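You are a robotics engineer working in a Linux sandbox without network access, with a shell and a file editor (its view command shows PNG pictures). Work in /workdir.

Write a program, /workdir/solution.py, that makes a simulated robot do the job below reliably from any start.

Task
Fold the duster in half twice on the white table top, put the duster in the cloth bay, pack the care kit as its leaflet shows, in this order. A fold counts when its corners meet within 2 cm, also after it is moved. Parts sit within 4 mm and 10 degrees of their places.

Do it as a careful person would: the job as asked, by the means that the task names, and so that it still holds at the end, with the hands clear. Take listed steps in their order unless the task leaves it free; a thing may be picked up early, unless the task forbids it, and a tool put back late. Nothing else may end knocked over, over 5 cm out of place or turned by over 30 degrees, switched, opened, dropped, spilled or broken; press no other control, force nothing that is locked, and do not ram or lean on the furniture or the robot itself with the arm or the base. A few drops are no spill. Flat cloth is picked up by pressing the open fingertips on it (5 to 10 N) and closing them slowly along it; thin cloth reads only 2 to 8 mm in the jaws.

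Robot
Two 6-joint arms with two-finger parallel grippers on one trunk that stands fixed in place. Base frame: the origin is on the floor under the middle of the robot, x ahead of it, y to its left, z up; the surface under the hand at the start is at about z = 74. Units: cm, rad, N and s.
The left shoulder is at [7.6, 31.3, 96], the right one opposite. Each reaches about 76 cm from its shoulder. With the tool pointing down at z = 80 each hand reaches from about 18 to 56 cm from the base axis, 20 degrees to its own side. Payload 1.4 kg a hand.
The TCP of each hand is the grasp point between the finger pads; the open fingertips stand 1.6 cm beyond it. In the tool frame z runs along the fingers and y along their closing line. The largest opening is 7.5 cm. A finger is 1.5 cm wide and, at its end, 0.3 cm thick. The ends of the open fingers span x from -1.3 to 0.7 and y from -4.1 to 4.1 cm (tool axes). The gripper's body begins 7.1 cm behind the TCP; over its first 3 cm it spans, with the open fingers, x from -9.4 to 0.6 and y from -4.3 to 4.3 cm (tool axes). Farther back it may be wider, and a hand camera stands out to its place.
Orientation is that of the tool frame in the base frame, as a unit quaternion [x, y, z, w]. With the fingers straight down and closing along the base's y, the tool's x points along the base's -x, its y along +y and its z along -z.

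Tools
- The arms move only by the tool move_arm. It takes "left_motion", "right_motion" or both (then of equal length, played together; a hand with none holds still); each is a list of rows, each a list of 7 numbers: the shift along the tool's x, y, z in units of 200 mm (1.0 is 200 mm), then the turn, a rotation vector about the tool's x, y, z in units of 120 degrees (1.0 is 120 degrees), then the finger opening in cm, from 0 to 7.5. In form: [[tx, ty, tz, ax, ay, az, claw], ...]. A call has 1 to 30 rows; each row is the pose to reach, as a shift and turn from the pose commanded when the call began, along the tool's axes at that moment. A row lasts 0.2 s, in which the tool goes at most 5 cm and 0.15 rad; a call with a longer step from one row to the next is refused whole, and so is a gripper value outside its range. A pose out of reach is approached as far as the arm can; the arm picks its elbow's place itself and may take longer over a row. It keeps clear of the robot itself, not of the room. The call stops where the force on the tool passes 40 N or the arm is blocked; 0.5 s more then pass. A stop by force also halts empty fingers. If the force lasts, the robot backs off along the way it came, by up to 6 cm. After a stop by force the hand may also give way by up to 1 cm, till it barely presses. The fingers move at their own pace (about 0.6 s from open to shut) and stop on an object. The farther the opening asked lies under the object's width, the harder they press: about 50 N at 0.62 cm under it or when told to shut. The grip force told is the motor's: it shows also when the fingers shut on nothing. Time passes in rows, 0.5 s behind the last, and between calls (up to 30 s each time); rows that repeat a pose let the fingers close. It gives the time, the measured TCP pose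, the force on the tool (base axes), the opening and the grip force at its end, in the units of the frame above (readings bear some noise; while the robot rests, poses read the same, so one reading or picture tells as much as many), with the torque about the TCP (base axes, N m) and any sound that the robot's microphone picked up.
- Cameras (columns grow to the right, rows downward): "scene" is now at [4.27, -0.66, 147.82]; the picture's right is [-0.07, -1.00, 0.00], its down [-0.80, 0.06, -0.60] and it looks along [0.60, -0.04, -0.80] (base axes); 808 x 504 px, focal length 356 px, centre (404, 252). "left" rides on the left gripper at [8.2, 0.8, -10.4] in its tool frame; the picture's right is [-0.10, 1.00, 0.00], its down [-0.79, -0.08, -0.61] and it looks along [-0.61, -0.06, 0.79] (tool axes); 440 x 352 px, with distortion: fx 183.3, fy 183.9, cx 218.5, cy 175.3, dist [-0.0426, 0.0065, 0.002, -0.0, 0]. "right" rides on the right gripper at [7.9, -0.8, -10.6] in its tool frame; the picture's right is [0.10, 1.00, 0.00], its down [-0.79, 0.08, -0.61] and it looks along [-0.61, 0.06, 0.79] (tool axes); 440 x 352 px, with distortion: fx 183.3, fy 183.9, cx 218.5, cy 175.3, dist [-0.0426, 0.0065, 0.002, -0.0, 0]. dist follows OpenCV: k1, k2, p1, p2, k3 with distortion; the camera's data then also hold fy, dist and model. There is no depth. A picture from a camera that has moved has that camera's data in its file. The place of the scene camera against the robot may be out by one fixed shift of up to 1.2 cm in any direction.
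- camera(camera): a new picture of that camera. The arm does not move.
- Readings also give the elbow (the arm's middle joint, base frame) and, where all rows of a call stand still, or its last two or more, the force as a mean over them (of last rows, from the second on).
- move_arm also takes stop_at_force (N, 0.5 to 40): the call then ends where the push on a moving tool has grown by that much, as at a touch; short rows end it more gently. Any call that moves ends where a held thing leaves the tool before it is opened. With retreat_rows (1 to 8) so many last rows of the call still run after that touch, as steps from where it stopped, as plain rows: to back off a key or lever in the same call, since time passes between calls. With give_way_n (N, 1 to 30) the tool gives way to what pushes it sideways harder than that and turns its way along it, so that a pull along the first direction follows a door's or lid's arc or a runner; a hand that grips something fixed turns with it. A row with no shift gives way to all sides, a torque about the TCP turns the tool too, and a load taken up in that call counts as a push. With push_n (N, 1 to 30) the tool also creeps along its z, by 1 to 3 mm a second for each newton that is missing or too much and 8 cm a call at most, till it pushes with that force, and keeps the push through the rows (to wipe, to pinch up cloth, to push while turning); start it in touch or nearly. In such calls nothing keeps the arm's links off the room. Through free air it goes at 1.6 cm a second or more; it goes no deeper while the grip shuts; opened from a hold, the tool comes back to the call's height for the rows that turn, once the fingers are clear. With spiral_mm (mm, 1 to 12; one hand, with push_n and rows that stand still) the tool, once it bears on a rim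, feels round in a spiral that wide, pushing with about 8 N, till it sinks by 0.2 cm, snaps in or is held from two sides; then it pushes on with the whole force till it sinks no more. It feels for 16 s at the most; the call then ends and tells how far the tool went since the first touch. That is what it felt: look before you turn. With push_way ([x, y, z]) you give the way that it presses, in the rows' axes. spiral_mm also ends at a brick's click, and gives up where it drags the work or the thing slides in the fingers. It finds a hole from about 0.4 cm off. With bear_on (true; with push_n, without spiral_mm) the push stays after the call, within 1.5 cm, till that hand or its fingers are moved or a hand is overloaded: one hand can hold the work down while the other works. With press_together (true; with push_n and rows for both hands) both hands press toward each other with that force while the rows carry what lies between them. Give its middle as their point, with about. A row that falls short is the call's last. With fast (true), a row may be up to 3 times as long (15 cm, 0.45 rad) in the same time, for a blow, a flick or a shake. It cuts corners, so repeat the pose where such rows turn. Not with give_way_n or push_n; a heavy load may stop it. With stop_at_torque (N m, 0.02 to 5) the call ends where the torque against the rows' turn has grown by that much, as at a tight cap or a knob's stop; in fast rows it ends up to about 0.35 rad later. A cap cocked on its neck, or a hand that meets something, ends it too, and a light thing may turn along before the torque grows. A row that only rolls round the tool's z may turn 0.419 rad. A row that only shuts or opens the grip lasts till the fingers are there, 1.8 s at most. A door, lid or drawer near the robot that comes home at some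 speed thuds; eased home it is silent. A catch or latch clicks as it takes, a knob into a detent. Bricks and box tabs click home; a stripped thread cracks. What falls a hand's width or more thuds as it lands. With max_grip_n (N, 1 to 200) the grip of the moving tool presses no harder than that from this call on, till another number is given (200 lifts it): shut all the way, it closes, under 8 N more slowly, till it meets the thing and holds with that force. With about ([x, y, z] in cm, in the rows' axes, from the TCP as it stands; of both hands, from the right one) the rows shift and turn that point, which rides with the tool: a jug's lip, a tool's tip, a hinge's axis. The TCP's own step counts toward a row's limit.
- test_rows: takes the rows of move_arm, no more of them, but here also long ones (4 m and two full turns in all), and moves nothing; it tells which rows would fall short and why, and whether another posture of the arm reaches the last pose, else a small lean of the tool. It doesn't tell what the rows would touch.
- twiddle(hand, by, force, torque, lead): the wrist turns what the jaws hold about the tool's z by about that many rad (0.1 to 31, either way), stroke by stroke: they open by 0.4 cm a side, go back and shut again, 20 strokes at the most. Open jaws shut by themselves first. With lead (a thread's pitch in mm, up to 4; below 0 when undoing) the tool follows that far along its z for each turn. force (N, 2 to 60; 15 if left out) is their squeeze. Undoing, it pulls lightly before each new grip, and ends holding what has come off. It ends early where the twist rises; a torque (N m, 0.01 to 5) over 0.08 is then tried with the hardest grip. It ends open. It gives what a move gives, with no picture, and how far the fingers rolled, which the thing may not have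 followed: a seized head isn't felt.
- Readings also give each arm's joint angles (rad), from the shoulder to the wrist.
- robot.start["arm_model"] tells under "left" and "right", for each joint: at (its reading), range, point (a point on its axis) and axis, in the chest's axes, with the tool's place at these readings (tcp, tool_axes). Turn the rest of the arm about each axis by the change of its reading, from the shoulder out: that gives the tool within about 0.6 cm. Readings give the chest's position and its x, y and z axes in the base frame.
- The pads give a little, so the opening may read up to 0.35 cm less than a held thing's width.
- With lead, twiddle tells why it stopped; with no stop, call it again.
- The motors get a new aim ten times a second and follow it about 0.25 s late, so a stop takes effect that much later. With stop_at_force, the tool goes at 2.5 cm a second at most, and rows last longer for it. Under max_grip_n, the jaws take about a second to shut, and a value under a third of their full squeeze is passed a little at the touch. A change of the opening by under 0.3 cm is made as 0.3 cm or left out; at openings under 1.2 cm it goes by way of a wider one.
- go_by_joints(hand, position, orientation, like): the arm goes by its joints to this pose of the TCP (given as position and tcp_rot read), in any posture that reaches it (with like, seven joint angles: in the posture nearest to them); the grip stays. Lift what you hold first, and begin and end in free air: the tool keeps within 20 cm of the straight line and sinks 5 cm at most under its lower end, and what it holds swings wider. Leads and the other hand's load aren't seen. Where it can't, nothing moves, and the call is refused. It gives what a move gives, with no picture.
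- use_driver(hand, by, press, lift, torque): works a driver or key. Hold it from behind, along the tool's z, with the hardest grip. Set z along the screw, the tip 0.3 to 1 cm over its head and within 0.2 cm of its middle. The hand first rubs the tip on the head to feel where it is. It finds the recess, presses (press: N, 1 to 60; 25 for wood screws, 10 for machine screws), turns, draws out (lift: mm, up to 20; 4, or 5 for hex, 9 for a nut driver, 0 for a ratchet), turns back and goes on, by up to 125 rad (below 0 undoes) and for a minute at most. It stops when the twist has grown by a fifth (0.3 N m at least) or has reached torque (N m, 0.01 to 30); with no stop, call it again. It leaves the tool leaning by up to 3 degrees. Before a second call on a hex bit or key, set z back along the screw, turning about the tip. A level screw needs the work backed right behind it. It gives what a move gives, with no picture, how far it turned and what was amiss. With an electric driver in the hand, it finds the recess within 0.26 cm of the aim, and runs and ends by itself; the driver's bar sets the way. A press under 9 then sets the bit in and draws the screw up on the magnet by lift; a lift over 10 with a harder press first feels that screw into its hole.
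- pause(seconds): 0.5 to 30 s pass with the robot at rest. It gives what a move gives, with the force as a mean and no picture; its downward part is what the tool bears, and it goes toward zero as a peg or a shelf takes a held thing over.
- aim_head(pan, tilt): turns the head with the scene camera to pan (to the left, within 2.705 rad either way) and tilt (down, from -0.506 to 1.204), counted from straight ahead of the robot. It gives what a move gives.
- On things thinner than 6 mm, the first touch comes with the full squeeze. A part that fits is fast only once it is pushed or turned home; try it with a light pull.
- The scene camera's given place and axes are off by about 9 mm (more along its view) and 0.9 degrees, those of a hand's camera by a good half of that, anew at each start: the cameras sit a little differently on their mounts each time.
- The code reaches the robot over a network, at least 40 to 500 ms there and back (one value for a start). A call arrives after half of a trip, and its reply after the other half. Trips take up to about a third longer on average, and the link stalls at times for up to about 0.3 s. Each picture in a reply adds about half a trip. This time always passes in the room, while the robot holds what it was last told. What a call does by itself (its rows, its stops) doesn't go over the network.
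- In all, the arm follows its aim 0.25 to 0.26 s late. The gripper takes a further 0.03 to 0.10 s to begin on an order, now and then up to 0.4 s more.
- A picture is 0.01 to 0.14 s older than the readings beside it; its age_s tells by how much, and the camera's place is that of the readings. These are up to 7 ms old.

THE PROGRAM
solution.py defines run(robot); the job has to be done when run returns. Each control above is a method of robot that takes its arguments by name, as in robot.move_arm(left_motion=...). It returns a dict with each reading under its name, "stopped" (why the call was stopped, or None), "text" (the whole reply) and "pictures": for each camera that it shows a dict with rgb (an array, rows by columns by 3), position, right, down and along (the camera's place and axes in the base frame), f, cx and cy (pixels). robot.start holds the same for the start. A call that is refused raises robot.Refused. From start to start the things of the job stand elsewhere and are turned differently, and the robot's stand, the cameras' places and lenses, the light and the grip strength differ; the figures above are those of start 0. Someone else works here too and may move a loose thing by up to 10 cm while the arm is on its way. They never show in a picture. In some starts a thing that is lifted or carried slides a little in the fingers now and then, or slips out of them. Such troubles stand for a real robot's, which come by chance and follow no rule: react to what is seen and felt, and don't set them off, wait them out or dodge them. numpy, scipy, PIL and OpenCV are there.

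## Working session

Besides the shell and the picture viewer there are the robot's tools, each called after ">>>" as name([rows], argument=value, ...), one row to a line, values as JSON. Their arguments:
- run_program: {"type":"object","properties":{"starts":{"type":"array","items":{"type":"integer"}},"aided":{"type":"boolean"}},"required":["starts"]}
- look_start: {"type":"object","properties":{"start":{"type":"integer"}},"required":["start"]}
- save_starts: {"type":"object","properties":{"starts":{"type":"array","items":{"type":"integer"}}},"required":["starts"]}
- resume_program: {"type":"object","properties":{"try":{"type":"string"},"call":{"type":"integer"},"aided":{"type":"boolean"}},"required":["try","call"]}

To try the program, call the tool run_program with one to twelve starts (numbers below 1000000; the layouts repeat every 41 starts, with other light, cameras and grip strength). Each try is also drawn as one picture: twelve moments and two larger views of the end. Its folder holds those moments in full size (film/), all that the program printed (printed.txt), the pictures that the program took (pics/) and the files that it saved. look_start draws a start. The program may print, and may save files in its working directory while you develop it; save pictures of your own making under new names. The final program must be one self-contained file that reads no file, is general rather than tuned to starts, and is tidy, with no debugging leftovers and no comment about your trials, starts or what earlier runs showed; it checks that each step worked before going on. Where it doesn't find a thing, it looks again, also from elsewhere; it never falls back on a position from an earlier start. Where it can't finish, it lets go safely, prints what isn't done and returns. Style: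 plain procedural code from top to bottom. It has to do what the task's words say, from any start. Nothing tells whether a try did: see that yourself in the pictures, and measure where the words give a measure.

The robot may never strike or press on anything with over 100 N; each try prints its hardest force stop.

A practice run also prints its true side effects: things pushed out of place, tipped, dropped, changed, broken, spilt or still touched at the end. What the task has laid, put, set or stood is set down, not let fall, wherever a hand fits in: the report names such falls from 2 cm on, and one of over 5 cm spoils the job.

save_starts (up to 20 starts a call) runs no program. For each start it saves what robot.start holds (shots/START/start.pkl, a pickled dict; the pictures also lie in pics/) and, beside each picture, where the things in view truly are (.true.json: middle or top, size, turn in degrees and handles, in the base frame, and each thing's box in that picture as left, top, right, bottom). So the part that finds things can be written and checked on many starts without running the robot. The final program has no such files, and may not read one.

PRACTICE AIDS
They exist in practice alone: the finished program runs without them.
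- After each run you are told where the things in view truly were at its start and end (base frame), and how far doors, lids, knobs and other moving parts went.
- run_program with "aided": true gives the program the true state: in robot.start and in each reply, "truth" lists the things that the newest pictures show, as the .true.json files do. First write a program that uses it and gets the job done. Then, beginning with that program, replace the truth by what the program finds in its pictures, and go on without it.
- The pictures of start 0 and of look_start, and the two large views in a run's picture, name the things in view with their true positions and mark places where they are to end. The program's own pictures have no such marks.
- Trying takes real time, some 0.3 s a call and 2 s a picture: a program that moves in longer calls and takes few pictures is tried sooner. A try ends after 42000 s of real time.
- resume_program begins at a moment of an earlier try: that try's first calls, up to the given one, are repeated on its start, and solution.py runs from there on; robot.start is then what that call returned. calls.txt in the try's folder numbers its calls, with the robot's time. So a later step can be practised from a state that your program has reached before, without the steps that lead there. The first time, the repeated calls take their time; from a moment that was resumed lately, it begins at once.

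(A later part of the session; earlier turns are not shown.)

```bash
cd /workdir/dev && cat p8.py t26.py; awk '$1>1050' ../runs/185_start9/log.txt | grep -v "caddy_from\|^ *[0-9.]* *bear" | cut -c1-250 | head -150
```

```text
import os; os.chdir('/workdir/dev')
for f in('a_core','b_cal','c_see','d_parts'): exec(open(f+'.py').read())
import pickle,glob,json,sys
np.set_printoptions(suppress=True,precision=2,linewidth=200)
TN={'pot':'touch up pot','tin':'green beeswax tin','bottle':'worktop oil bottle','cork':'cork block',**{c:c+' filler stick' for c in ("black", "brown", "yellow", "white")}}
accepted=lambda *a:True
def load(run,tag='survey'):
    S.update(pickle.load(open(f'/workdir/runs/{run}/state_{tag}.pkl','rb')))
def pic(run,n,g=7.5):
    f=glob.glob(f'/workdir/runs/{run}/pics/{n:03d}_*.png')[0]; name=f[:-4].split('_')[-1]
    j=json.load(open(f[:-3]+'json')); j['rgb']=cv2.imread(f)[:,:,::-1].copy()
    return studied(calibrated(dict(camera_of(j),name=name,gap=g)))
def pic_at(run,t,name=None):
    """Number of the last picture (of this camera) taken up to robot time t."""
    L=[l.split() for l in open(f'/workdir/runs/{run}/calls.txt')]
    P=sorted((int(os.path.basename(f).split('_')[0]),f[:-4].split('_')[-1]) for f in glob.glob(f'/workdir/runs/{run}/pics/*.png'))
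    C=[float(l[1]) for l in L if l[3]=='camera']; P=P[len(P)-len(C):]
    return [n for (n,c),tt in zip(P,C) if tt<=t+0.05 and name in(None,c)][-1]
"""planner test: one part lying somewhere"""
src=open('t20.py').read(); exec(src[:src.index('for k in (list')])
is_seated=lambda n:(S['parts'].update({n:pocket_pose(n)}),True)[1]
ok=0;N=0
for seed in range(int(sys.argv[1]),int(sys.argv[2])):
    rng=np.random.default_rng(seed); k=int(rng.integers(31)); setup(k); LOG.clear()
    if len(S['parts'])<8: continue
    shifts=[(0,0),(1.5,0),(3,0)]+[(3,-a) for a in (2.5,5,7.5,10,12.5)]
    sh=next((s for s in shifts if pockets_in_reach(np.array(s)-[0.7,0])),None)
    if sh: S['caddy']=(S['caddy'][0]+at(sh,0),S['caddy'][1])
    clear_zone(); S['duster']=None
    i=int(rng.integers(8)); n=list(PARTS)[i]
    for m in list(PARTS)[:i]: S['parts'][m]=pocket_pose(m); S['packed'].append(m)
    a=S['parts'][n][0][:2]; b=np.array([max(30.0, S["table"][0] - 27), -8.0]); c=pocket_pose(n)[0][:2]
    half,turns=stances(n,True)[int(rng.integers(2)) if n=='cork' else 0]
    while 1:
        t=rng.uniform(0,2); p=(a+(b-a)*t if t<1 else b+(c-b)*(t-1))+rng.normal(0,4,2)
        pose=(at(p,74+half),rot([0,0,rng.uniform(0,7)])@turns[0])
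        if clearance(placed(PARTS[n]['edges'][0],pose),obstacles((n,'plate')))>0.2 and p[0]>S['table'][0]-34: break
    S['parts'][n]=pose; LOG.clear(); N+=1
    try: pack(n); ok+=1; res='ok'
    except Failed: res='BAD'
    builtins.print(seed,S['table'],n,p,round(math.degrees(angle_of(pose[1][:,2]))),res,[' '.join(l.split()[1:5]) for l in LOG if l.startswith(('shift','insert'))],flush=True)
builtins.print(ok,N)
1056.2    pinch left [30.95 15.46] open 5.2 down [-0.    0.2  -0.11] got [ 1.89  0.17 -0.05] gap 0.2 (0, [-0.2, 1.2, -0.0])
1056.2    pinch right [28.69 -9.89] open 5.2 down [ 0.09 -0.1   0.16] got [ 1.74 -0.57  0.21] gap 0.18 (1, [0.1, 0.7, 1.3])
1056.2    edge 28.23 span 26.42 True 0.2 0.18
1068.6 corner left 0.70 [43.  14.9] [-0.8 -0.1] -0.05 (3, array([-1.3, -1.8])) 
1068.6 corner right 0.80 [ 43.  -13.9] [-0.1 -0.5] 0.03 (2, array([-0.3,  0.3])) 
1068.6 FAR [-0.7 29.2] 29.208389205842902 ([[33.2, 14.8, 80.5], [33.8, -12.2, 82.1], [42.2, -14.2, 75.1], [40.5, 12.9, 75.9]], 0.5, 82.1)
1072.7 taut at 26.1 0.2 0.18
1081.6 corner left 0.77 [54.8  12.87] [-1.6 -0.1] 0.00 (0, array([-2.8, -0.1])) 
1081.6 corner right 0.78 [ 54.8  -15.93] [-1.7 -0.8] 0.03 (1, array([-3.2,  0.6])) 
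1081.6 SMOOTH ([[50.0, 12.5, 74.7], [49.5, -16.3, 74.4], [27.1, -17.0, 74.1], [27.5, 11.4, 74.1]], 0.88, 75.5)
1087.4    pat levels {'left': np.float64(0.4527676177524995), 'right': np.float64(0.5280891389629119)} [[0.2, 0.0, 1.9], [-0.2, 0.0, 0.5]]
1091.8 corner left 0.71 [53.2  12.77] [0.1 0. ] 0.00 (0, array([-3. ,  0.2])) 
1091.8 corner right 0.68 [ 53.1  -16.73] [0.  0.5] 0.00 (1, array([-3. ,  0.5])) 
1105.0 top 93 loop ([[49.9, 12.8, 74.9], [49.7, -15.9, 74.3], [27.3, -17.0, 74.1], [27.5, 11.4, 74.1]], 0.88, 75.4) area 737 [28.7, 22.4, 28.4, 22.5, 37.4, 35.2]
1105.0 Not done: folding the duster and putting it in the cloth bay (time).
1106.6 shift left pot pitch 20 cost 2.43 [45.97 27.34 76.9 ] [ 27.82 -20.55  76.9 ]
1111.1 look pot 0.75 [ 0.12 -0.1  -0.  ] [45.5, 26.7, 76.9]
1113.5 look pot 0.74 [-0.24  0.   -0.  ] [45.5, 26.7, 76.9]
1117.5 gripped left p [45.35 27.31 79.17] aim [45.1  27.26 79.08] F [0.9, -1.0, -0.8] T [-0.02, 0.01, 0.01] gap 3.1 51.2 None
1117.5 in hand 0.74 [ 0.34 -0.    2.28] [0. 0. 0.] [0. 0. 0.]
1122.2 in hand 0.51 [ 0.34 -0.    2.28] [0. 0. 0.] [0. 0. 0.]
1124.1 stood left p [ 27.92 -20.12  79.43] aim [ 27.64 -20.12  78.85] F [0.0, 0.7, 1.1] T [0.01, 0.06, 0.0] gap 3.1 51.0 None
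1133.7 insert pot pitch 0 cost 0.52 [ 28.12 -20.56  76.9 ] -45.0 0.0
1140.9 look pot 0.74 [-0.11 -0.34 -0.  ] [27.7, -21.1, 76.9]
1144.2 look pot 0.69 [ 0.05 -0.04 -0.  ] [27.7, -21.1, 76.9]
1148.1 gripped right p [ 28.03 -20.98  79.41] aim [ 27.74 -21.01  79.  ] F [0.0, -0.1, 1.3] T [-0.01, 0.0, 0.0] gap 3.1 51.0 None
1148.1 in hand 0.73 [-0.05  0.    2.49] [0. 0. 0.] [0. 0. 0.]
1153.6 leans [(-1.0, 0, array([1, 1])), (-1.0, 1, array([-1, -1])), (-1.0, 2, array([ 1, -1])), (-1.0, 3, array([-1,  1]))]
1153.6 in hand 0.86 [-0.05  0.    2.49] [0. 0. 0.] [0. 0. 0.]
1153.6 servo pot [ 0.49 -0.13 -0.89] [0.25 7.28 0.29] caddy [0.2  0.08 0.08] err [0.02 0.04 0.01] [38.1, -49.5, 75.7]
1156.3 servo pot [0.13 0.2  0.03] [-0.1   0.56  0.27] caddy [0.17 0.15 0.09] err [ 0.03  0.04 -0.03] [38.1, -49.5, 75.7]
1157.7 servo pot [-0.11  0.11  0.08] [-0.17  0.02 -0.22] caddy [0.17 0.15 0.14] err [0.01 0.06 0.02] [38.1, -49.5, 75.7]
1162.0 entered [1 1] -0.13 right p [ 30.03 -56.03  80.88] aim [ 29.98 -55.98  80.91] F [0.9, -1.7, -2.0] T [-0.03, -0.01, -0.01] gap 3.1 51.0 None
1163.5 home -0.08 right p [ 30.01 -56.12  79.88] aim [ 29.98 -55.98  79.41] F [0.4, 0.5, -0.9] T [0.0, 0.0, 0.0] gap 3.1 51.1 None
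1166.4 in pocket pot 0.79 at 0.15 low 0.79
1166.4    on foam 0.43
1170.3 search tin 1 0.69 [62.3 28.  76.3] 0.59 [61.9 27.8 76.9] [61.8, 27.5, 76.3]
1178.8 search tin 3 0.76 [62.3 28.  76.3] 0.57 [61.8 27.7 76.9] [61.8, 27.5, 76.3]
1183.4 search tin 1 0.67 [62.3 28.  76.3] 0.56 [61.9 27.8 76.9] [61.8, 27.5, 76.3]
1192.6 search tin 3 0.79 [62.3 28.  76.3] 0.57 [62.  27.7 76.9] [61.8, 27.5, 76.3]
1197.1 Not done: packing the part 'tin' (no hand can take it where it is).
1199.1 shift right bottle pitch 58 cost 2.47 [33.59 36.33 79.6 ] [ 45.82 -25.05  79.6 ]
1212.3 look bottle 0.48 [-0.73  0.39  0.  ] [32.8, 35.5, 79.6]
1216.4 look bottle 0.38 [-0.02 -0.67 -0.  ] [32.8, 35.5, 79.6]
1220.5 gripped right p [32.18 34.11 79.71] aim [32.16 34.04 80.33] F [2.6, 4.2, 0.2] T [0.0, 0.03, -0.02] gap 4.09 50.9 None
1220.5 in hand 0.41 [-1.    0.    1.75] [0. 0. 0.] [0. 0. 0.]
1226.1 in hand 0.29 [-1.    0.    1.75] [0. 0. 0.] [0. 0. 0.]
1228.0 stood right p [ 43.65 -25.06  79.2 ] aim [ 43.83 -25.3   79.37] F [-0.2, -0.2, 0.7] T [0.0, 0.04, 0.02] gap 4.09 50.7 None
1235.8 insert bottle pitch 0 cost 0.02 [ 45.64 -24.82  79.6 ] -30.0 0.0
1240.0 look bottle 0.73 [-0.48 -0.    0.  ] [44.8, -25.1, 79.6]
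1243.7 look bottle 0.71 [ 0.11 -0.07 -0.  ] [44.8, -25.1, 79.6]
1248.2 gripped right p [ 44.94 -24.86  80.01] aim [ 44.78 -25.07  80.12] F [-0.7, 1.2, 0.8] T [-0.01, 0.0, -0.01] gap 4.1 50.6 None
1248.2 in hand 0.77 [-0.33 -0.    0.4 ] [0. 0. 0.] [0. 0. 0.]
1251.7 leans [(-1.0, 0, array([1, 1])), (-1.0, 1, array([-1, -1])), (-1.0, 2, array([ 1, -1])), (-1.0, 3, array([-1,  1]))]
1251.7 in hand 0.78 [-0.33 -0.    0.4 ] [0. 0. 0.] [0. 0. 0.]
1251.7 servo bottle [ 0.29 -0.22 -0.42] [-1.35  5.25 -0.11] caddy [ 0.12 -0.01 -0.02] err [-0.02  0.02  0.01] [38.1, -49.5, 75.7]
1254.3 servo bottle [-0.08  0.16  0.15] [-0.15  0.28  0.19] caddy [0.07 0.15 0.07] err [-0.01  0.15  0.12] [38.1, -49.5, 75.7]
1255.7 servo bottle [-0.06  0.07  0.16] [-0.09  0.16  0.16] caddy [0.09 0.16 0.09] err [0.01 0.07 0.12] [38.1, -49.5, 75.7]
1260.0 entered [1 1] -0.12 right p [ 29.68 -42.22  81.43] aim [ 29.53 -42.37  81.8 ] F [-0.2, -0.4, -1.3] T [-0.06, 0.02, -0.05] gap 4.1 50.3 None
1261.6 home -0.15 right p [ 29.7  -42.25  80.35] aim [ 29.53 -42.37  80.3 ] F [-0.8, 0.7, 2.0] T [0.04, 0.01, 0.01] gap 4.1 51.2 None
1264.6 in pocket bottle 0.71 at -0.15 low 0.71
1264.6    on foam 0.40
1268.2 search cork 1 0.73 [53.3 34.5 77.7] 0.44 [55.4 35.5 75.4] 0.23 [ 49.6 -41.   76.3] [52.9, 33.9, 77.7]
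1276.1 search cork 3 0.75 [53.4 34.5 77.8] 0.38 [54.4 34.5 76.9] [52.9, 33.9, 77.7]
1280.0 search cork 1 0.72 [53.3 34.5 77.7] 0.42 [54.6 36.3 76.9] 0.24 [ 38.9 -41.   76.3] [52.9, 33.9, 77.7]
1288.5 search cork 3 0.76 [53.5 34.6 77.7] 0.39 [54.5 34.5 76.9] [52.9, 33.9, 77.7]
1292.7 Not done: packing the part 'cork' (no hand can take it where it is).
1294.4 shift left black pitch 20 cost 2.26 [43.05 36.41 77.  ] [ 27.82 -20.55  77.  ]
1298.3 look black 0.82 [ 0.39 -0.18 -0.  ] [42.8, 35.6, 77.0]
1301.6 look black 0.77 [-0.39 -0.06 -0.  ] [42.8, 35.6, 77.0]
1305.8 gripped left p [42.31 35.94 79.6 ] aim [42.48 36.03 79.76] F [0.2, 0.4, -0.2] T [-0.03, 0.03, -0.02] gap 1.84 51.4 None
1305.8 in hand 0.69 [0.16 0.   2.67] [0. 0. 0.] [0. 0. 0.]
1311.3 in hand 0.66 [0.16 0.   2.67] [-0.26  0.    0.07] [ 0.   -3.19  0.03]
1313.2 stood left p [ 27.3  -19.94  80.13] aim [ 27.48 -19.75  79.29] F [0.7, -1.2, -0.2] T [0.06, 0.04, 0.0] gap 1.85 25.9 None
1323.0 insert black pitch 0 cost 0.21 [ 27.66 -20.82  77.  ] -90.0 0.0
1329.6 look black 0.76 [-0.12  0.04 -0.  ] [27.1, -21.1, 77.0]
1333.2 look black 0.82 [ 0.1  -0.02 -0.  ] [27.1, -21.1, 77.0]
1337.5 gripped right p [ 27.32 -21.01  79.7 ] aim [ 27.02 -20.94  79.62] F [0.1, 0.8, 0.1] T [-0.01, -0.02, 0.01] gap 1.84 51.1 None
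1337.5 in hand 0.80 [-0.39  0.    2.67] [0. 0. 0.] [0. 0. 0.]
1345.9 leans [(-1.0, 0, array([1, 1])), (-1.0, 1, array([-1, -1])), (-1.0, 2, array([ 1, -1])), (-1.0, 3, array([-1,  1]))]
1345.9 in hand 0.75 [-0.39  0.    2.67] [0. 0. 0.] [0. 0. 0.]
1345.9 servo black [ 0.61 -0.69 -0.52] [8.17 8.16 0.36] caddy [ 0.3  -0.08  0.18] err [0.05 0.36 0.07] [38.1, -49.5, 75.7]
1348.8 servo black [ 0.13  0.18 -0.24] [0.59 1.18 0.16] caddy [0.26 0.22 0.13] err [0.04 0.33 0.07] [38.1, -49.5, 75.7]
1350.1 servo black [-0.    0.04 -0.05] [ 0.07 -0.02 -0.32] caddy [0.23 0.22 0.09] err [ 0.07  0.37 -0.02] [38.1, -49.5, 75.7]
1354.5 entered [1 1] 0.04 right p [ 24.   -58.37  81.26] aim [ 23.74 -57.98  81.08] F [2.3, -2.3, 0.0] T [-0.04, 0.05, -0.01] gap 1.82 50.8 None
1356.0 home -0.02 right p [ 23.97 -58.34  80.15] aim [ 23.74 -57.98  79.58] F [0.9, -0.9, 0.1] T [0.02, 0.04, -0.01] gap 1.82 51.0 None
1358.9 in pocket black 0.72 at 0.30 low 0.72
1358.9    on foam 0.52
1358.9 shift left brown pitch 20 cost 2.75 [27.95 28.83 77.  ] [ 27.82 -20.55  77.  ]
1366.7 look brown 0.77 [ 0.18 -0.27 -0.  ] [27.6, 28.2, 77.0]
1369.1 look brown 0.76 [ 0.03  0.27 -0.  ] [27.6, 28.2, 77.0]
1373.3 gripped left p [28.23 28.35 79.62] aim [28.37 28.4  79.49] F [-0.1, -0.1, -0.4] T [-0.03, -0.03, -0.02] gap 1.82 51.3 None
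1373.3 in hand 0.79 [0.46 0.   2.61] [0. 0. 0.] [0. 0. 0.]
1382.7 in hand 0.79 [0.46 0.   2.61] [0. 0. 0.] [0. 0. 0.]
1384.6 stood left p [ 27.5  -20.34  80.17] aim [ 27.65 -20.15  79.32] F [0.5, 0.5, 0.5] T [0.01, 0.01, 0.05] gap 1.84 26.0 None
1394.5 insert brown pitch 5 cost 0.51 [ 27.68 -20.77  77.  ] -90.0 0.0
1403.0 look brown 0.77 [ 0.07  0.01 -0.  ] [27.2, -21.1, 77.0]
1406.3 look brown 0.83 [ 0.01  0.   -0.  ] [27.2, -21.1, 77.0]
1408.6 gripped right p [ 27.29 -21.05  79.5 ] aim [ 26.89 -20.96  79.27] F [-0.6, 0.5, -0.4] T [-0.01, 0.02, 0.0] gap 1.82 50.9 None
1408.6 in hand 0.80 [-0.3   0.    2.55] [0. 0. 0.] [0. 0. 0.]
1415.7 leans [(-1.0, 0, array([1, 1])), (-1.0, 1, array([-1, -1])), (-1.0, 2, array([ 1, -1])), (-1.0, 3, array([-1,  1]))]
1415.7 in hand 0.66 [-0.3   0.    2.55] [0. 0. 0.] [0. 0. 0.]
1415.7 servo brown [ 0.5  -0.58 -1.15] [ 8.84  8.89 -0.14] caddy [ 0.28 -0.14  0.08] err [0.05 0.29 0.  ] [38.1, -49.5, 75.7]
1418.5 servo brown [0.24 0.07 0.28] [-0.02  0.67  0.54] caddy [0.26 0.2  0.07] err [ 0.08  0.33 -0.  ] [38.1, -49.5, 75.7]
1420.0 servo brown [-0.03  0.1   0.03] [-0.03 -0.18 -0.19] caddy [0.25 0.15 0.05] err [ 0.04  0.32 -0.09] [38.1, -49.5, 75.7]
1424.5 entered [1 1] 0.01 right p [ 24.04 -54.54  81.09] aim [ 23.77 -54.18  80.94] F [-0.6, -0.2, -0.3] T [-0.02, 0.04, -0.01] gap 1.82 51.1 None
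1426.0 home -0.06 right p [ 24.05 -54.54  79.97] aim [ 23.77 -54.18  79.44] F [0.3, -0.1, 2.2] T [-0.01, 0.02, 0.01] gap 1.82 51.7 None
1428.5 in pocket brown 0.68 at 0.15 low 0.68
1428.5    on foam 0.53
1428.5 shift left yellow pitch 20 cost 2.26 [36.87 27.35 77.  ] [ 27.82 -20.55  77.  ]
1433.5 look yellow 0.74 [-0.11 -0.15 -0.  ] [36.4, 26.7, 77.0]
1436.0 look yellow 0.80 [-0.17  0.2  -0.  ] [36.4, 26.7, 77.0]
1439.9 gripped left p [35.93 27.36 79.56] aim [35.94 27.58 79.54] F [0.2, -0.5, 0.3] T [-0.01, -0.06, 0.0] gap 1.84 51.5 None
1439.9 in hand 0.69 [0.32 0.   2.63] [0. 0. 0.] [0. 0. 0.]
1444.7 in hand 0.63 [0.32 0.   2.63] [-0.19  0.02  0.03] [ 0.   -4.48  0.1 ]
1446.6 stood left p [ 27.51 -20.21  80.23] aim [ 27.58 -20.03  79.3 ] F [1.9, -1.9, -0.1] T [0.04, 0.01, 0.01] gap 1.84 25.9 None
1457.2 insert yellow pitch -15 cost 0.88 [ 27.81 -20.87  77.  ] -90.0 0.0
1466.7 look yellow 0.75 [-0.31 -0.36 -0.  ] [27.4, -21.4, 77.0]
1470.0 look yellow 0.76 [ 0.13  0.08 -0.  ] [27.4, -21.4, 77.0]
1474.2 gripped right p [ 27.6  -21.25  79.72] aim [ 27.28 -21.15  79.59] F [-0.5, -0.7, 0.3] T [0.0, -0.04, -0.01] gap 1.82 50.9 None
1474.2 in hand 0.70 [-0.76  0.    2.58] [0. 0. 0.] [0. 0. 0.]
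1482.7 leans [(-1.0, 0, array([1, 1])), (-1.0, 1, array([ 1, -1]))]
1482.7 in hand 0.50 [-0.76  0.    2.58] [0.13 0.02 0.04] [-0.    8.87  0.04]
1482.7 servo yellow [-4.71  0.98 -7.02] [-1.56 24.98  6.61] caddy [-0.4   0.34 -0.96] err [-0.45  0.32  0.07] [38.1, -49.5, 75.7]
1485.7    PLAY None ["right hand out of reach, approached as far as the arm can: row 4 (row 4: the arm would meet the robot's body; short by 2.3 cm and 0.122 rad)"]
1485.7 servo yellow [ 5.11 -0.13  2.95] [ 1.37 -8.73 -3.06] caddy [ 0.24  0.25 -0.08] err [0.46 0.84 0.88] [38.1, -49.5, 75.7]
1487.3 servo yellow [ 0.34 -0.11  0.42] [-0.22 -1.51 -0.56] caddy [ 0.27  0.24 -0.05] err [0.35 0.68 1.05] [38.1, -49.5, 75.7]
1488.7 servo yellow [-0.11 -0.12  0.12] [-0.11 -0.15 -0.17] caddy [0.27 0.15 0.02] err [0.32 0.67 1.04] [38.1, -49.5, 75.7]
1493.1 entered [1 1] 0.37 right p [ 24.17 -43.78  81.53] aim [ 23.9  -43.57  81.39] F [1.2, -1.5, 3.8] T [0.0, -0.01, -0.03] gap 1.82 51.2 None
1494.6 home 1.31 right p [ 24.2  -43.77  81.42] aim [ 23.9  -43.57  79.89] F [-0.3, -2.8, 14.2] T [0.07, -0.02, -0.02] gap 1.82 50.6 None
1497.3 in pocket yellow 0.46 at 0.30 low 0.46
1497.3    on foam 0.51
1497.3 shift left white pitch 20 cost 2.26 [41.3  30.32 77.  ] [ 27.82 -20.55  77.  ]
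1501.6 look white 0.68 [ 0.12 -0.22 -0.  ] [40.8, 29.5, 77.0]
1504.0 look white 0.65 [-0.28 -0.02 -0.  ] [40.8, 29.5, 77.0]
1508.2 gripped left p [40.51 30.02 79.57] aim [40.51 30.32 79.67] F [-0.8, -0.6, -0.4] T [-0.01, -0.02, 0.03] gap 1.82 51.1 None
1508.2 in hand 0.55 [0.31 0.   2.62] [-0.16 -0.02 -0.05] [ 0.    0.56 -0.06]
1512.9 in hand 0.53 [ 0.16 -0.02  2.57] [0. 0. 0.] [0. 0. 0.]
1514.8 stood left p [ 27.32 -20.08  79.99] aim [ 27.54 -19.86  79.16] F [-0.7, 0.8, -0.3] T [0.01, 0.02, 0.01] gap 1.84 26.5 None
1525.6 insert white pitch 0 cost 1.06 [ 27.59 -20.8   77.  ] -90.0 0.0
1534.0 look white 0.56 [-0.24 -0.43 -0.  ] [27.1, -21.4, 77.0]
1537.4 look white 0.58 [ 0.01 -0.11 -0.  ] [27.1, -21.4, 77.0]
1541.7 gripped right p [ 27.11 -21.46  79.72] aim [ 27.26 -21.66  79.81] F [0.7, 0.1, 0.0] T [-0.02, 0.02, 0.0] gap 1.82 50.6 None
1541.7 in hand 0.50 [-0.31 -0.    2.7 ] [0. 0. 0.] [0. 0. 0.]
1550.2 leans [(-0.9922868728203238, 0, array([-1, -1])), (-0.9922868728203238, 1, array([ 1, -1]))]
1550.2 in hand 0.47 [-0.31 -0.    2.7 ] [0. 0. 0.] [0. 0. 0.]
1550.2 servo white [-0.23  0.5  -0.9 ] [-8.7  -8.95 -0.6 ] caddy [ 0.2  -0.13 -0.27] err [ 0.07 -0.11 -0.31] [38.1, -49.5, 75.7]
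1552.7 servo white [ 0.14 -0.02  0.1 ] [-0.38 -0.49  0.5 ] caddy [ 0.4  -0.04 -0.17] err [ 0.13 -0.03 -0.19] [38.1, -49.5, 75.7]
1557.0 entered [-1 -1] -0.16 right p [ 23.93 -39.91  80.86] aim [ 23.99 -40.04  81.09] F [-0.8, -0.1, -0.3] T [0.02, 0.0, 0.02] gap 1.82 50.8 None
1558.6 home 0.13 right p [ 23.93 -40.04  80.1 ] aim [ 23.99 -40.04  79.59] F [-0.5, 0.0, 7.7] T [-0.12, 0.03, -0.06] gap 1.82 51.3 None
```

```bash
cd /workdir/dev && cat a_core.py
```

```text
"""Folds the duster twice, puts it in the cloth bay and packs the care kit."""
import math
import re

import cv2
import numpy as np
from scipy.optimize import linear_sum_assignment
from scipy.spatial import cKDTree
from scipy.spatial.transform import Rotation

# Lengths are in cm and angles in rad. Poses are (position, axes) in the base frame, corrected by the calibration.
TABLE_Z = 74.0
OPEN = 7.5
UP = np.array([0.0, 0.0, 1.0])
SIDE = {"left": 1.0, "right": -1.0}
TIP = np.array([0.0, 0.0, 1.6])
FINGERS_DOWN = np.diag([-1.0, 1.0, -1.0])

# The arms' build: a yaw joint on a column, three pitch joints, a side joint and a roll joint.
# The columns stand on a plate, given by its front left top corner.
BASE = {"left": np.array([6.0, 30.0, 96.0]), "right": np.array([6.0, -30.0, 96.0])}
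PLATE = np.array([16.3, 46.0, 86.0])
WRIST_IN_TOOL = np.array([-4.4, 0.0, -16.64])
UPPER, FORE, WRIST_LINK, SHOULDER_OUT, FORE_BEND = 26.4, 25.22, 7.39, 2.0, 0.2404
LOW = np.array([-2.58, -1.53, 0.55, -1.535, -1.535, -2.059])
HIGH = np.array([2.58, 2.05, 3.054, 1.535, 1.535, 2.059])

S = {}


class Failed(Exception):
    """A step could not be done."""


# ---------------------------------------------------------------- geometry

def rot(v):
    return cv2.Rodrigues(np.array(v, float))[0]


def rotvec(m):
    return Rotation.from_matrix(m).as_rotvec()


def norm(v):
    return float(np.linalg.norm(v))


def unit(v):
    v = np.asarray(v, float)
    return v / (np.linalg.norm(v, axis=-1, keepdims=True) + 1e-12)


def wrap(angle, period=2 * math.pi):
    return (angle + period / 2) % period - period / 2


def at(xy, z):
    return np.array([xy[0], xy[1], z], float)


def heading(angle):
    return np.array([math.cos(angle), math.sin(angle)])


def angle_of(v):
    return math.atan2(v[1], v[0])


def left_of(v):
    return np.array([-v[1], v[0]])


def chain(a, b):
    return a[0] + a[1] @ b[0], a[1] @ b[1]


def inverse(a):
    return -a[1].T @ a[0], a[1].T


def raised(pose, height):
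    return pose[0] + UP * height, pose[1]


def turned(pose, angle):
    return pose[0], pose[1] @ rot([0, 0, angle])


def nudged(pose, change):
    return pose[0] + change[:3], rot(change[3:6]) @ pose[1]


def robust_fit(errors, x, spread, scales):
    """Finds the x near zero (within about spread) that makes most of the errors small; scales narrow down."""
    x, spread = np.array(x, float), np.asarray(spread, float)
    for scale in scales:
        error = errors(x)
        slope = np.stack([(errors(x + 1e-5 * step) - error) / 1e-5 for step in np.eye(len(x))], 1)
        change = np.zeros(len(x))
        for _ in range(6):
            weighted = slope.T / (scale ** 2 + (error + slope @ change) ** 2)
            change = -np.linalg.solve(weighted @ slope + np.diag(spread ** -2), weighted @ error + x / spread ** 2)
        x += change
    return x


# ---------------------------------------------------------------- the arms' kinematics

def tool(yaw=0.0, pitch=0.0, roll=0.0):
    """Fingers down, then leaning towards the heading yaw by pitch; they close across that heading."""
    return rot([0, 0, yaw]) @ rot([0, -pitch, 0]) @ rot([roll, 0, 0]) @ FINGERS_DOWN


def bearing(hand, p):
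    return angle_of(np.asarray(p, float)[:2] - BASE[hand][:2])


def wrist_axes(angles):
    return rot([0, angles[0] - math.pi, 0]) @ rot([angles[1], 0, 0]) @ FINGERS_DOWN @ rot([0, 0, angles[2]])


def wrist_angles(hand, p, R):
    local = rot([0, 0, -bearing(hand, p + R @ WRIST_IN_TOOL)]) @ R
    z = local[:, 2]
    link = unit([z[0], 0, z[2]])
    x = np.array([link[2], 0, -link[0]])
    return np.array([math.atan2(link[0], link[2]) % (2 * math.pi), math.asin(np.clip(z[1], -1, 1)),
                     math.atan2(np.cross(x, local[:, 0]) @ z, x @ local[:, 0])])


def wrist_pose(hand, p, angles):
    local = wrist_axes(angles)
    across = -(local @ WRIST_IN_TOOL)[1] / max(norm((p - BASE[hand])[:2]), 1e-6)
    return rot([0, 0, bearing(hand, p) - math.asin(np.clip(across, -1, 1))]) @ local


def joints_for(hand, p, R):
    w = p + R @ WRIST_IN_TOOL - BASE[hand]
    aim, side, roll = wrist_angles(hand, p, R)
    out = norm(w[:2]) - WRIST_LINK * math.sin(aim) - SHOULDER_OUT
    high = w[2] - WRIST_LINK * math.cos(aim)
    bend = math.acos(np.clip((out ** 2 + high ** 2 - UPPER ** 2 - FORE ** 2) / (2 * UPPER * FORE), -1, 1))
    shoulder = math.atan2(out, high) - math.atan2(FORE * math.sin(bend), UPPER + FORE * math.cos(bend))
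    elbow = bend + FORE_BEND
    return np.array([angle_of(w), shoulder, elbow, wrap(aim - shoulder - elbow), side, roll])


def pose_for(hand, q):
    links = ((UPPER, q[1]), (FORE, q[1] + q[2] - FORE_BEND), (WRIST_LINK, q[1] + q[2] + q[3]))
    wrist = [SHOULDER_OUT + sum(size * math.sin(a) for size, a in links), 0,
             sum(size * math.cos(a) for size, a in links)]
    turn = rot([0, 0, q[0]])
    R = turn @ wrist_axes([q[1] + q[2] + q[3], q[4], q[5]])
    return BASE[hand] + turn @ wrist - R @ WRIST_IN_TOOL, R


def true_pose(hand, read):
    """Where the tool really is when the motors read this pose."""
    fix = S["fix"][hand]
    return chain(chain(fix["base"], pose_for(hand, joints_for(hand, *read) + fix["joints"])), fix["tool"])


def motor_joints(hand, p, R):
    fix = S["fix"][hand]
    return joints_for(hand, *chain(chain(inverse(fix["base"]), (p, R)), inverse(fix["tool"]))) - fix["joints"]


def margin(hand, p, R, joints=slice(6)):
    """How far the nearest joint is from its limit at this pose; below zero it is out of reach."""
    q = motor_joints(hand, p, R)
    return float(np.minimum(q - LOW, HIGH - q)[joints].min())


# ---------------------------------------------------------------- moving

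def note(reply):
    S["last"] = reply
    for hand in SIDE:
        S["read"][hand] = (np.array(reply[hand + "_position"], float),
                           Rotation.from_quat(reply[hand + "_tcp_rot"]).as_matrix())
        S["pose"][hand] = true_pose(hand, S["read"][hand])
    return reply


def resync(*hands):
    """Takes the pose that a hand has reached as the one commanded."""
    for hand in hands:
        S["sent"][hand], S["aim"][hand] = S["read"][hand], S["pose"][hand]


def other_hand(hand):
    return "left" if hand == "right" else "right"


def gap(hand):
    return S["last"][hand + "_finger_gap"]


def row_of(step, opening):
    return [float(v) for v in (*step[0] / 20, *rotvec(step[1]) / math.radians(120), opening)]


def play(frames, **options):
    """Runs rows given as {hand: (position, axes, opening)}; tells whether all of them ran in full."""
    frames = rows_through(frames, 14.0 if options.get("fast") else 4.6)
    for first in range(0, len(frames), 30):
        chunk = frames[first:first + 30]
        motions, sent = {}, {}
        for hand in chunk[0]:
            motions[hand + "_motion"] = []
            for p, R, opening in (frame[hand] for frame in chunk):
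                sent[hand] = pose_for(hand, motor_joints(hand, p, R))
                motions[hand + "_motion"].append(row_of(chain(inverse(S["sent"][hand]), sent[hand]), opening))
        reply = note(S["robot"].move_arm(**motions, **options))
        whole = not reply["stopped"] and "hand out of reach" not in reply["text"]
        for hand, (p, R, opening) in chunk[-1].items():
            S["grip"][hand], S["sent"][hand], S["aim"][hand] = opening, sent[hand], (p, R)
            if not whole or "push_n" in options or norm(p - S["pose"][hand][0]) > 6:
                resync(hand)
        if not whole:
            print("   PLAY", reply["stopped"], [l for l in reply["text"].split("\n") if "out of reach" in l])  # DEV
            return False
    return True


def rows_through(frames, step=4.6):
    """Fills in rows between frames so that no hand passes the limits of a row."""
    last = {hand: S["aim"][hand] for hand in frames[0]}
    rows = []
    for frame in frames:
        turns = {hand: rotvec(last[hand][1].T @ frame[hand][1]) for hand in frame}
        count = max(1, *(math.ceil(max(norm(frame[hand][0] - last[hand][0]) / step, norm(turns[hand]) / 0.135))
                         for hand in frame))
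        for share in np.arange(1, count + 1) / count:
            rows.append({hand: (last[hand][0] + (p - last[hand][0]) * share,
                                last[hand][1] @ rot(turns[hand] * share), opening)
                         for hand, (p, _, opening) in frame.items()})
        last = {hand: frame[hand][:2] for hand in frame}
    return rows


def reachable_pose(hand, p, angles):
    """The pose with these wrist angles, the fingers leaning outwards as much as the reach needs."""
    for lean in np.arange(0, 1.5, 0.015):
        R = wrist_pose(hand, p, angles - [lean, 0, 0])
        if margin(hand, p, R, slice(1, 4)) > 0.04:
            return R
    return wrist_pose(hand, p, angles)


def frames_along(ways, step=4.0):
    """Frames that take each hand through its list of (position, axes); the hands pass their way points together."""
    last = {hand: (S["aim"][hand][0], wrist_angles(hand, *S["aim"][hand])) for hand in ways}
    frames = []
    for goals in zip(*ways.values()):
        goals = {hand: (p, wrist_angles(hand, p, R)) for hand, (p, R) in zip(ways, goals)}
        count = max(1, *(math.ceil(max(norm(p - last[hand][0]) / step, np.abs(a - last[hand][1]).max() / 0.115))
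                         for hand, (p, a) in goals.items()))
        for share in np.arange(1, count + 1) / count:
            frame = {}
            for hand, (p, angles) in goals.items():
                p0, angles0 = last[hand]
                between = p0 + (p - p0) * share
                frame[hand] = (between, reachable_pose(hand, between, angles0 + (angles - angles0) * share),
                               S["grip"][hand])
            frames.append(frame)
        last = goals
    return frames


def travel(ways, step=4.0, **options):
    return play(frames_along(ways, step), **options)


def accepted(ways):
    """Asks the robot whether the hands could take their ways, from the second pose on, without meeting the robot itself."""
    motions = {hand + "_motion": [row_of(chain(inverse(S["sent"][hand]), pose_for(hand, motor_joints(hand, *pose))),
                                         S["grip"][hand]) for pose in way] for hand, way in ways.items()}
    for rows in motions.values():
        for before, row in zip(rows, rows[1:]):
            if math.dist(before[3:6], row[3:6]) > 1.5:
                row[3:6] = (row[3:6] - 3 * unit(row[3:6])).tolist()
    short = " ".join(re.findall(r"fall short: row ([\d, ]+)", S["robot"].test_rows(**motions)["text"]))
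    return all(row == "1" for row in re.findall(r"\d+", short))


def has_room(hand, pose, spare=0.7):
    """Whether the hand keeps clear of the robot's own body at this pose, with some room to spare."""
    p, R = pose
    if p[0] > 33 or p[2] > 98 and abs(p[1]) > 50:
        return True
    half_rolled = turned((p + [10, 0, 8], R), -0.6 * wrist_angles(hand, p, R)[2])
    return accepted({hand: [half_rolled, (p + [6, 0, 6], R), (p + [0, 0, 3], R), (p - [spare, 0, 0], R)]})


def with_room(hand, pose):
    """The same pose, moved as far ahead as it takes to clear the robot's own body."""
    return next(moved for moved in ((pose[0] + [ahead, 0, 0], pose[1]) for ahead in range(0, 32, 2))
                if has_room(hand, moved))


def straight(hand, p, R=None, step=3.0, rest=0, **options):
    """Moves in a straight line without changing the lean for the sake of reach."""
    frame = {hand: (np.asarray(p, float), S["aim"][hand][1] if R is None else R, S["grip"][hand])}
    return play(rows_through([frame], step) + [frame] * rest, **options)


def set_grip(hands, openings, **options):
    return play([{hand: (*S["aim"][hand], opening) for hand in hands} for opening in openings], **options)


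def park(*hands):
    """Lifts the hands and takes them to the sides, out of the scene camera's way."""
    ways = {}
    for hand in hands:
        p, R = S["aim"][hand]
        rest = (np.array([22.0, 52.0 * SIDE[hand], 100.0]), tool(0.9 * SIDE[hand], 0.1))
        if norm(p - rest[0]) > 3:
            up = with_room(hand, (at(p, max(p[2], 94.0)), R))
            ways[hand] = [up, (np.array([max(up[0][0], 30.0), up[0][1], up[0][2]]), R) if abs(p[1]) < 44 else up, rest]
    if ways and not travel(ways):
        for hand, way in ways.items():
            if not travel({hand: [(S["aim"][hand][0] + [6, 0, 3], S["aim"][hand][1]), way[-1]]}):
                regain_posture(hand, way[-1])


def regain_posture(hand, pose):
    """Takes an arm that is stuck, as with its elbow bent the wrong way, to this pose by its joints."""
    q = motor_joints(hand, *pose)
    p, R = pose_for(hand, q)
    try:
        note(S["robot"].go_by_joints(hand=hand, position=p.tolist(), like=np.insert(q, 2, 0.0).tolist(),
                                     orientation=Rotation.from_matrix(R).as_quat().tolist()))
    except S["robot"].Refused as refusal:
        print("The arm cannot be moved by its joints:", refusal)
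    resync(hand)


# ---------------------------------------------------------------- cameras

def camera_of(shot):
    axes = np.array([shot["right"], shot["down"], shot["along"]], float).T
    return {"pose": (np.array(shot["position"], float), Rotation.from_matrix(axes).as_matrix()),
            "f": np.array([shot["f"], shot.get("fy", shot["f"])], float),
            "c": np.array([shot["cx"], shot["cy"]], float),
            "dist": np.array(shot.get("dist", np.zeros(5)), float), "rgb": np.asarray(shot["rgb"], np.uint8)}


def raw_picture(name):
    reply = S["robot"].camera(camera=name)
    S["truth"] = {t["name"]: t for t in reply.get("truth", [])}  # DEV
    return dict(camera_of(reply["pictures"][name]), name=name, gap=gap(name) if name in SIDE else None)


def calibrated(cam):
    """The same picture with the camera's true pose; of a hand's camera also with the tool's pose at that moment."""
    fix = S["fix"][cam["name"]]
    if cam["name"] == "scene":
        return dict(cam, pose=nudged(cam["pose"], fix))
    held_at = true_pose(cam["name"], chain(cam["pose"], inverse(fix["told mount"])))
    return dict(cam, pose=chain(held_at, fix["mount"]), tool=held_at)


def picture(name):
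    return calibrated(raw_picture(name))


def distort(xy, k):
    x, y = xy[..., 0], xy[..., 1]
    r2 = np.minimum(x * x + y * y, 3.5)
    radial = 1 + r2 * (k[0] + r2 * (k[1] + r2 * k[4]))
    return np.stack([x * radial + 2 * k[2] * x * y + k[3] * (r2 + 2 * x * x),
                     y * radial + k[2] * (r2 + 2 * y * y) + 2 * k[3] * x * y], -1)


def project(cam, points):
    q = (np.asarray(points, float) - cam["pose"][0]) @ cam["pose"][1]
    return distort(q[..., :2] / np.maximum(q[..., 2:], 0.01), cam["dist"]) * cam["f"] + cam["c"]


def sights(cam, pixels):
    """The unit rays through these pixels in the camera's own axes."""
    seen = (np.asarray(pixels, float) - cam["c"]) / cam["f"]
    xy = seen.copy()
    for _ in range(8):
        xy += seen - distort(xy, cam["dist"])
    return unit(np.concatenate([xy, np.ones_like(xy[..., :1])], -1))


def on_plane(cam, pixels, z):
    p, R = cam["pose"]
    rays = sights(cam, pixels) @ R.T
    return p + rays * ((z - p[2]) / np.minimum(rays[..., 2], -1e-3))[..., None]


def sample(image, pixels, outside=None):
    """The image's values at these pixels; beyond its border outside, or else the border's."""
    pixels = np.clip(pixels, -1e4, 1e4).astype(np.float32)
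    flat = pixels.reshape(-1, 2)
    padded = np.zeros((-(-len(flat) // 256) * 256, 2), np.float32)
    padded[:len(flat)] = flat
    border = cv2.BORDER_REPLICATE if outside is None else cv2.BORDER_CONSTANT
    values = cv2.remap(image, padded.reshape(-1, 256, 2), None, cv2.INTER_LINEAR, borderMode=border,
                       borderValue=[outside or 0] * 4)
    return values.reshape(-1, *image.shape[2:])[:len(flat)].reshape(pixels.shape[:-1] + image.shape[2:])
```

```bash
cd /workdir/runs && for d in 165_start* 185_start*; do awk -v d=$d '/ home /{h=$3} /entered/{h="e"} /in pocket/{n=$4;s=$5;a=$7} /on foam/{printf "%s %s %s@%s f%s d%.2f home %s\n", d,n,s,a,$4,s-$4,h}' $d/log.txt; done | sort -t' ' -k5.2 -n | head -40; echo; for d in 165_start* 185_start*; do grep -h " home " $d/log.txt | awk '{print $3}'; done | sort -n | awk '{a[NR]=$1} END{print NR, a[1], a[int(NR*.5)], a[int(NR*.9)], a[int(NR*.97)], a[NR-3],a[NR-2],a[NR-1], a[NR]}'; cat /workdir/dev/t20.py /workdir/dev/t21.py; grep -n "def fit_pose" -A32 /workdir/dev/c_see.py
```

```text
185_start16 white 0.39@0.15 f0.49 d-0.10 home -0.05
185_start3 white 0.43@0.30 f0.49 d-0.06 home 0.08
185_start9 yellow 0.46@0.30 f0.51 d-0.05 home 1.31
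185_start16 white 0.52@0.30 f0.55 d-0.03 home -0.05
185_start20 white 0.51@0.45 f0.54 d-0.03 home 0.32
185_start17 white 0.40@0.30 f0.42 d-0.02 home 0.27
185_start11 white 0.39@-0.15 f0.40 d-0.01 home 0.31
185_start7 brown 0.57@0.30 f0.57 d0.00 home 0.50
185_start17 brown 0.60@0.30 f0.59 d0.01 home 0.50
185_start13 brown 0.58@0.30 f0.56 d0.02 home 0.46
185_start20 brown 0.57@0.15 f0.55 d0.02 home 0.35
185_start13 yellow 0.53@0.00 f0.50 d0.03 home 0.75
185_start20 yellow 0.53@0.15 f0.50 d0.03 home 0.72
185_start1 cork 0.76@0.15 f0.72 d0.04 home -0.05
185_start9 white 0.68@0.00 f0.64 d0.04 home 0.13
185_start18 brown 0.60@0.15 f0.55 d0.05 home 0.35
185_start11 cork 0.54@0.00 f0.48 d0.06 home -0.10
185_start16 brown 0.65@0.30 f0.58 d0.07 home 0.26
185_start7 white 0.73@-0.15 f0.66 d0.07 home -0.00
185_start1 black 0.60@0.45 f0.52 d0.08 home -0.07
185_start17 cork 0.54@0.00 f0.46 d0.08 home -0.04
185_start18 white 0.68@0.00 f0.60 d0.08 home -0.14
185_start5 white 0.67@0.00 f0.59 d0.08 home -0.00
185_start14 white 0.65@-0.30 f0.56 d0.09 home 0.02
185_start1 brown 0.64@-0.30 f0.54 d0.10 home -0.05
185_start11 brown 0.64@0.60 f0.54 d0.10 home -0.06
185_start13 white 0.66@0.00 f0.56 d0.10 home 0.13
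185_start14 yellow 0.68@0.30 f0.58 d0.10 home 0.10
185_start1 white 0.51@0.00 f0.40 d0.11 home -0.03
185_start16 cork 0.75@-0.30 f0.64 d0.11 home -0.07
185_start17 black 0.62@-0.15 f0.50 d0.12 home 0.11
185_start20 cork 0.75@-0.30 f0.63 d0.12 home -0.04
185_start3 yellow 0.74@-0.30 f0.62 d0.12 home 0.23
185_start7 cork 0.72@-0.15 f0.60 d0.12 home -0.01
185_start13 black 0.62@-0.15 f0.49 d0.13 home 0.08
185_start16 white 0.71@0.15 f0.58 d0.13 home -0.05
185_start17 yellow 0.56@-0.15 f0.43 d0.13 home 0.51
185_start1 yellow 0.64@-0.30 f0.50 d0.14 home -0.07
185_start16 yellow 0.64@0.15 f0.50 d0.14 home 0.08
185_start5 cork 0.78@-0.30 f0.64 d0.14 home 0.04

181 -0.27 0.08 0.41 0.63 0.72 0.75 1.25 1.31
"""planner test of clear_zone + pack over the saved layouts"""
import os,sys,json,pickle,builtins,time,glob
os.chdir('/workdir/dev')
for f in('a_core','b_cal','c_see','d_parts','e_cloth','f_run'): exec(open(f+'.py').read())
np.set_printoptions(suppress=True,precision=1,linewidth=200)
TN={'pot':'touch up pot','tin':'green beeswax tin','bottle':'worktop oil bottle','cork':'cork block',**{c:c+' filler stick' for c in ("black", "brown", "yellow", "white")}}
accepted=lambda *a:True
def has_room(hand,pose,spare=0.7):
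    c=placed(hand_points(4),pose)-[spare,0,0]
    plate=distances(c,block((-20,-PLATE[1],78),PLATE-[0.5,0,0.5])).min()
    col=(np.linalg.norm(c[:,:2]-BASE[hand][:2],axis=1)[c[:,2]>84]).min(initial=99)
    return plate>1.0 and col>7
LOG=[]
print=lambda *a:LOG.append(' '.join(map(str,a)))
park=check_parts=lambda *a:None
def locate(name): LOG.append('LOCATE '+name)
def take(plan): return inverse(plan['grasp'])
def stand(plan,held): S['parts'][plan['name']]=plan['goal']; return True
def insert(plan,held): return True
look=lambda h:None
height_in_pocket=lambda *a:0.0
st0=pickle.load(open('/workdir/runs/165_start19/state_edge93.pkl','rb'))
def setup(k,shift=None):
    S.clear(); S.update(st0); S['fix']={h:dict(S['fix'][h],base=(np.zeros(3),np.eye(3)),joints=np.zeros(6),tool=(np.zeros(3),np.eye(3))) for h in SIDE}
    T={}
    for f in glob.glob(f'/workdir/shots/{k}/pics/*.true.json'): T.update({t['name']:t for t in json.load(open(f))['things']})
    S['table']=np.array(T['cloth bay']['top'][:2])+[6.5,32.5]; S['caddy']=(at(S['table']+[-12.9,-32.5],74),np.eye(3))
    S['parts']={n:(np.array(T[TN[n]]['centre'],float),rot([0,0,math.radians(T[TN[n]]['yaw'])])) for n in PARTS if TN[n] in T}
    S['packed']=[]; choose_zone(); note_duster(np.array(T['duster']['corners']+T['duster']['own_corners'])[:,:2])
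for k in (list(map(int,sys.argv[1:])) or range(31)):
    setup(k); LOG.clear(); t=time.time()
    shifts=[(0,0),(1.5,0),(3,0)]+[(3,-a) for a in (2.5,5,7.5,10,12.5)]
    sh=next((s for s in shifts if pockets_in_reach(np.array(s)-[0.7,0])),None)
    if sh: S['caddy']=(S['caddy'][0]+at(sh,0),S['caddy'][1])
    clear_zone(); S['duster']=None; bad=[]; n0=sum(l.startswith('shift') for l in LOG); left=[l for l in LOG if 'zone left' in l]
    for n in PARTS:
        if n in S['parts']:
            try: pack(n)
            except Failed: bad.append((n,S['parts'][n][0][:2],round(math.degrees(angle_of(S['parts'][n][1][:,0])))))
    builtins.print(k,S['table'],len(S['parts']),'caddy',sh,'clear',n0,left,'shifts',sum(l.startswith('shift') for l in LOG)-n0,'steep',[l[6:30] for l in LOG if l.startswith('shift') and abs(int(l.split()[4]))>45],'BAD',bad,'%.0fs'%(time.time()-t),flush=True)
    if len(sys.argv)>1 and len(sys.argv)<4: builtins.print('\n'.join(LOG))
src=open('t20.py').read(); exec(src[:src.index('for k in (list')])
P=[]
for k in range(31):
    setup(k); P.append((S['table'].copy(),[p[:2]-S['table'] for p,_ in S['parts'].values()],S['duster']))
allp=np.array([q for _,ps,_ in P for q in ps]); ab=np.array([q+t for t,ps,_ in P for q in ps])
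if sys.argv[1]=='0': builtins.print(allp.min(0),allp.max(0),ab.min(0),ab.max(0),np.linalg.norm(ab-BASE['left'][:2],axis=1).max())
for seed in range(int(sys.argv[1]),int(sys.argv[2])):
    rng=np.random.default_rng(seed); k=int(rng.integers(31)); setup(k); LOG.clear(); pts=[]
    g=rng.normal(0,0.6,2); S['table']=S['table']+g; S['caddy']=(S['caddy'][0]+at(g,0),np.eye(3)); choose_zone()
    for n in PARTS:
        while 1:
            q=allp[rng.integers(len(allp))]+rng.normal(0,2,2); p=q+S['table']
            if q[0]>-31.5 and q[1]<54.5 and p[0]>20.5 and norm(p-BASE['left'][:2])<71 and all(norm(p-o)>2.5+(PARTS[n]['size'][0]+r)/2 for o,r in pts) and distances(at(p,75)[None],S['duster'])[0]>3: break
        pts.append((p,PARTS[n]['size'][0])); S['parts'][n]=(at(p,74+PARTS[n]['size'][2]/2),rot([0,0,rng.uniform(0,7)]))
    shifts=[(0,0),(1.5,0),(3,0)]+[(3,-a) for a in (2.5,5,7.5,10,12.5)]
    sh=next((s for s in shifts if pockets_in_reach(np.array(s)-[0.7,0])),None)
    if sh: S['caddy']=(S['caddy'][0]+at(sh,0),S['caddy'][1])
    clear_zone(); S['duster']=None; bad=[]; left=[l for l in LOG if 'zone left' in l]
    left=[(n,S['parts'][n][0][:2]) for n in PARTS if not left or n in left[0]]
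    for n in 2*list(PARTS):
        if n not in S['packed']:
            try: pack(n)
            except Failed: bad.append((n,S['parts'][n][0][:2],round(math.degrees(angle_of(S['parts'][n][1][:,0])))))
    if bad or left or not sh: builtins.print(seed,S['table'],sh,'LEFT',left,'BAD',bad,flush=True)
202:def fit_pose(shape, views, pose, spread, reaches=(5, 3, 2, 1.5)):
203-    """Shifts and turns the pose, by about spread (x, y, z and three turns), till the shape's edges fit."""
204-    change = np.zeros(6)
205-    for reach in reaches:
206-        p, R = nudged(pose, change)
207-        targets = []
208-        for view in views:
209-            _, pixels, normals, shows = (a[0] for a in edges_seen(shape, view, p[None], R))
210-            if shows.sum() > 5:
211-                found, good = nearest_edges(view, pixels[shows], normals[shows], reach)
212-                targets.append((view, shape["edges"][0][shows][good], found[good], normals[shows][good]))
213-
214-        def errors(x):
215-            place, axes = nudged(pose, x)
216-            return np.concatenate([((project(view, place + points @ axes.T) - found) * normals).sum(1)
217-                                   for view, points, found, normals in targets])
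218-
219-        if targets:
220-            change = robust_fit(errors, change, np.maximum(spread, 1e-5), (reach / 3,))
221-    return nudged(pose, change)
222-
223-
224-def grid(low, high, step):
225-    return np.stack(np.meshgrid(*(np.arange(a, b + 1e-6, step) for a, b in zip(low, high))), -1).reshape(-1, 2)
226-
227-
228-def best_pose(shape, views, spots, z, turns, shaded=False):
229-    """Tries the shape at these spots in each of the turns and polishes the best. Gives its support and pose."""
230-    places = np.column_stack([spots, np.full(len(spots), z)])
231-    scores = np.array([support(shape, views, places, R, shaded) for R in turns])
232-    best = (0.0, None)
233-    for index in np.argsort(-scores, axis=None)[:4]:
234-        turn, place = divmod(index, len(spots))
```

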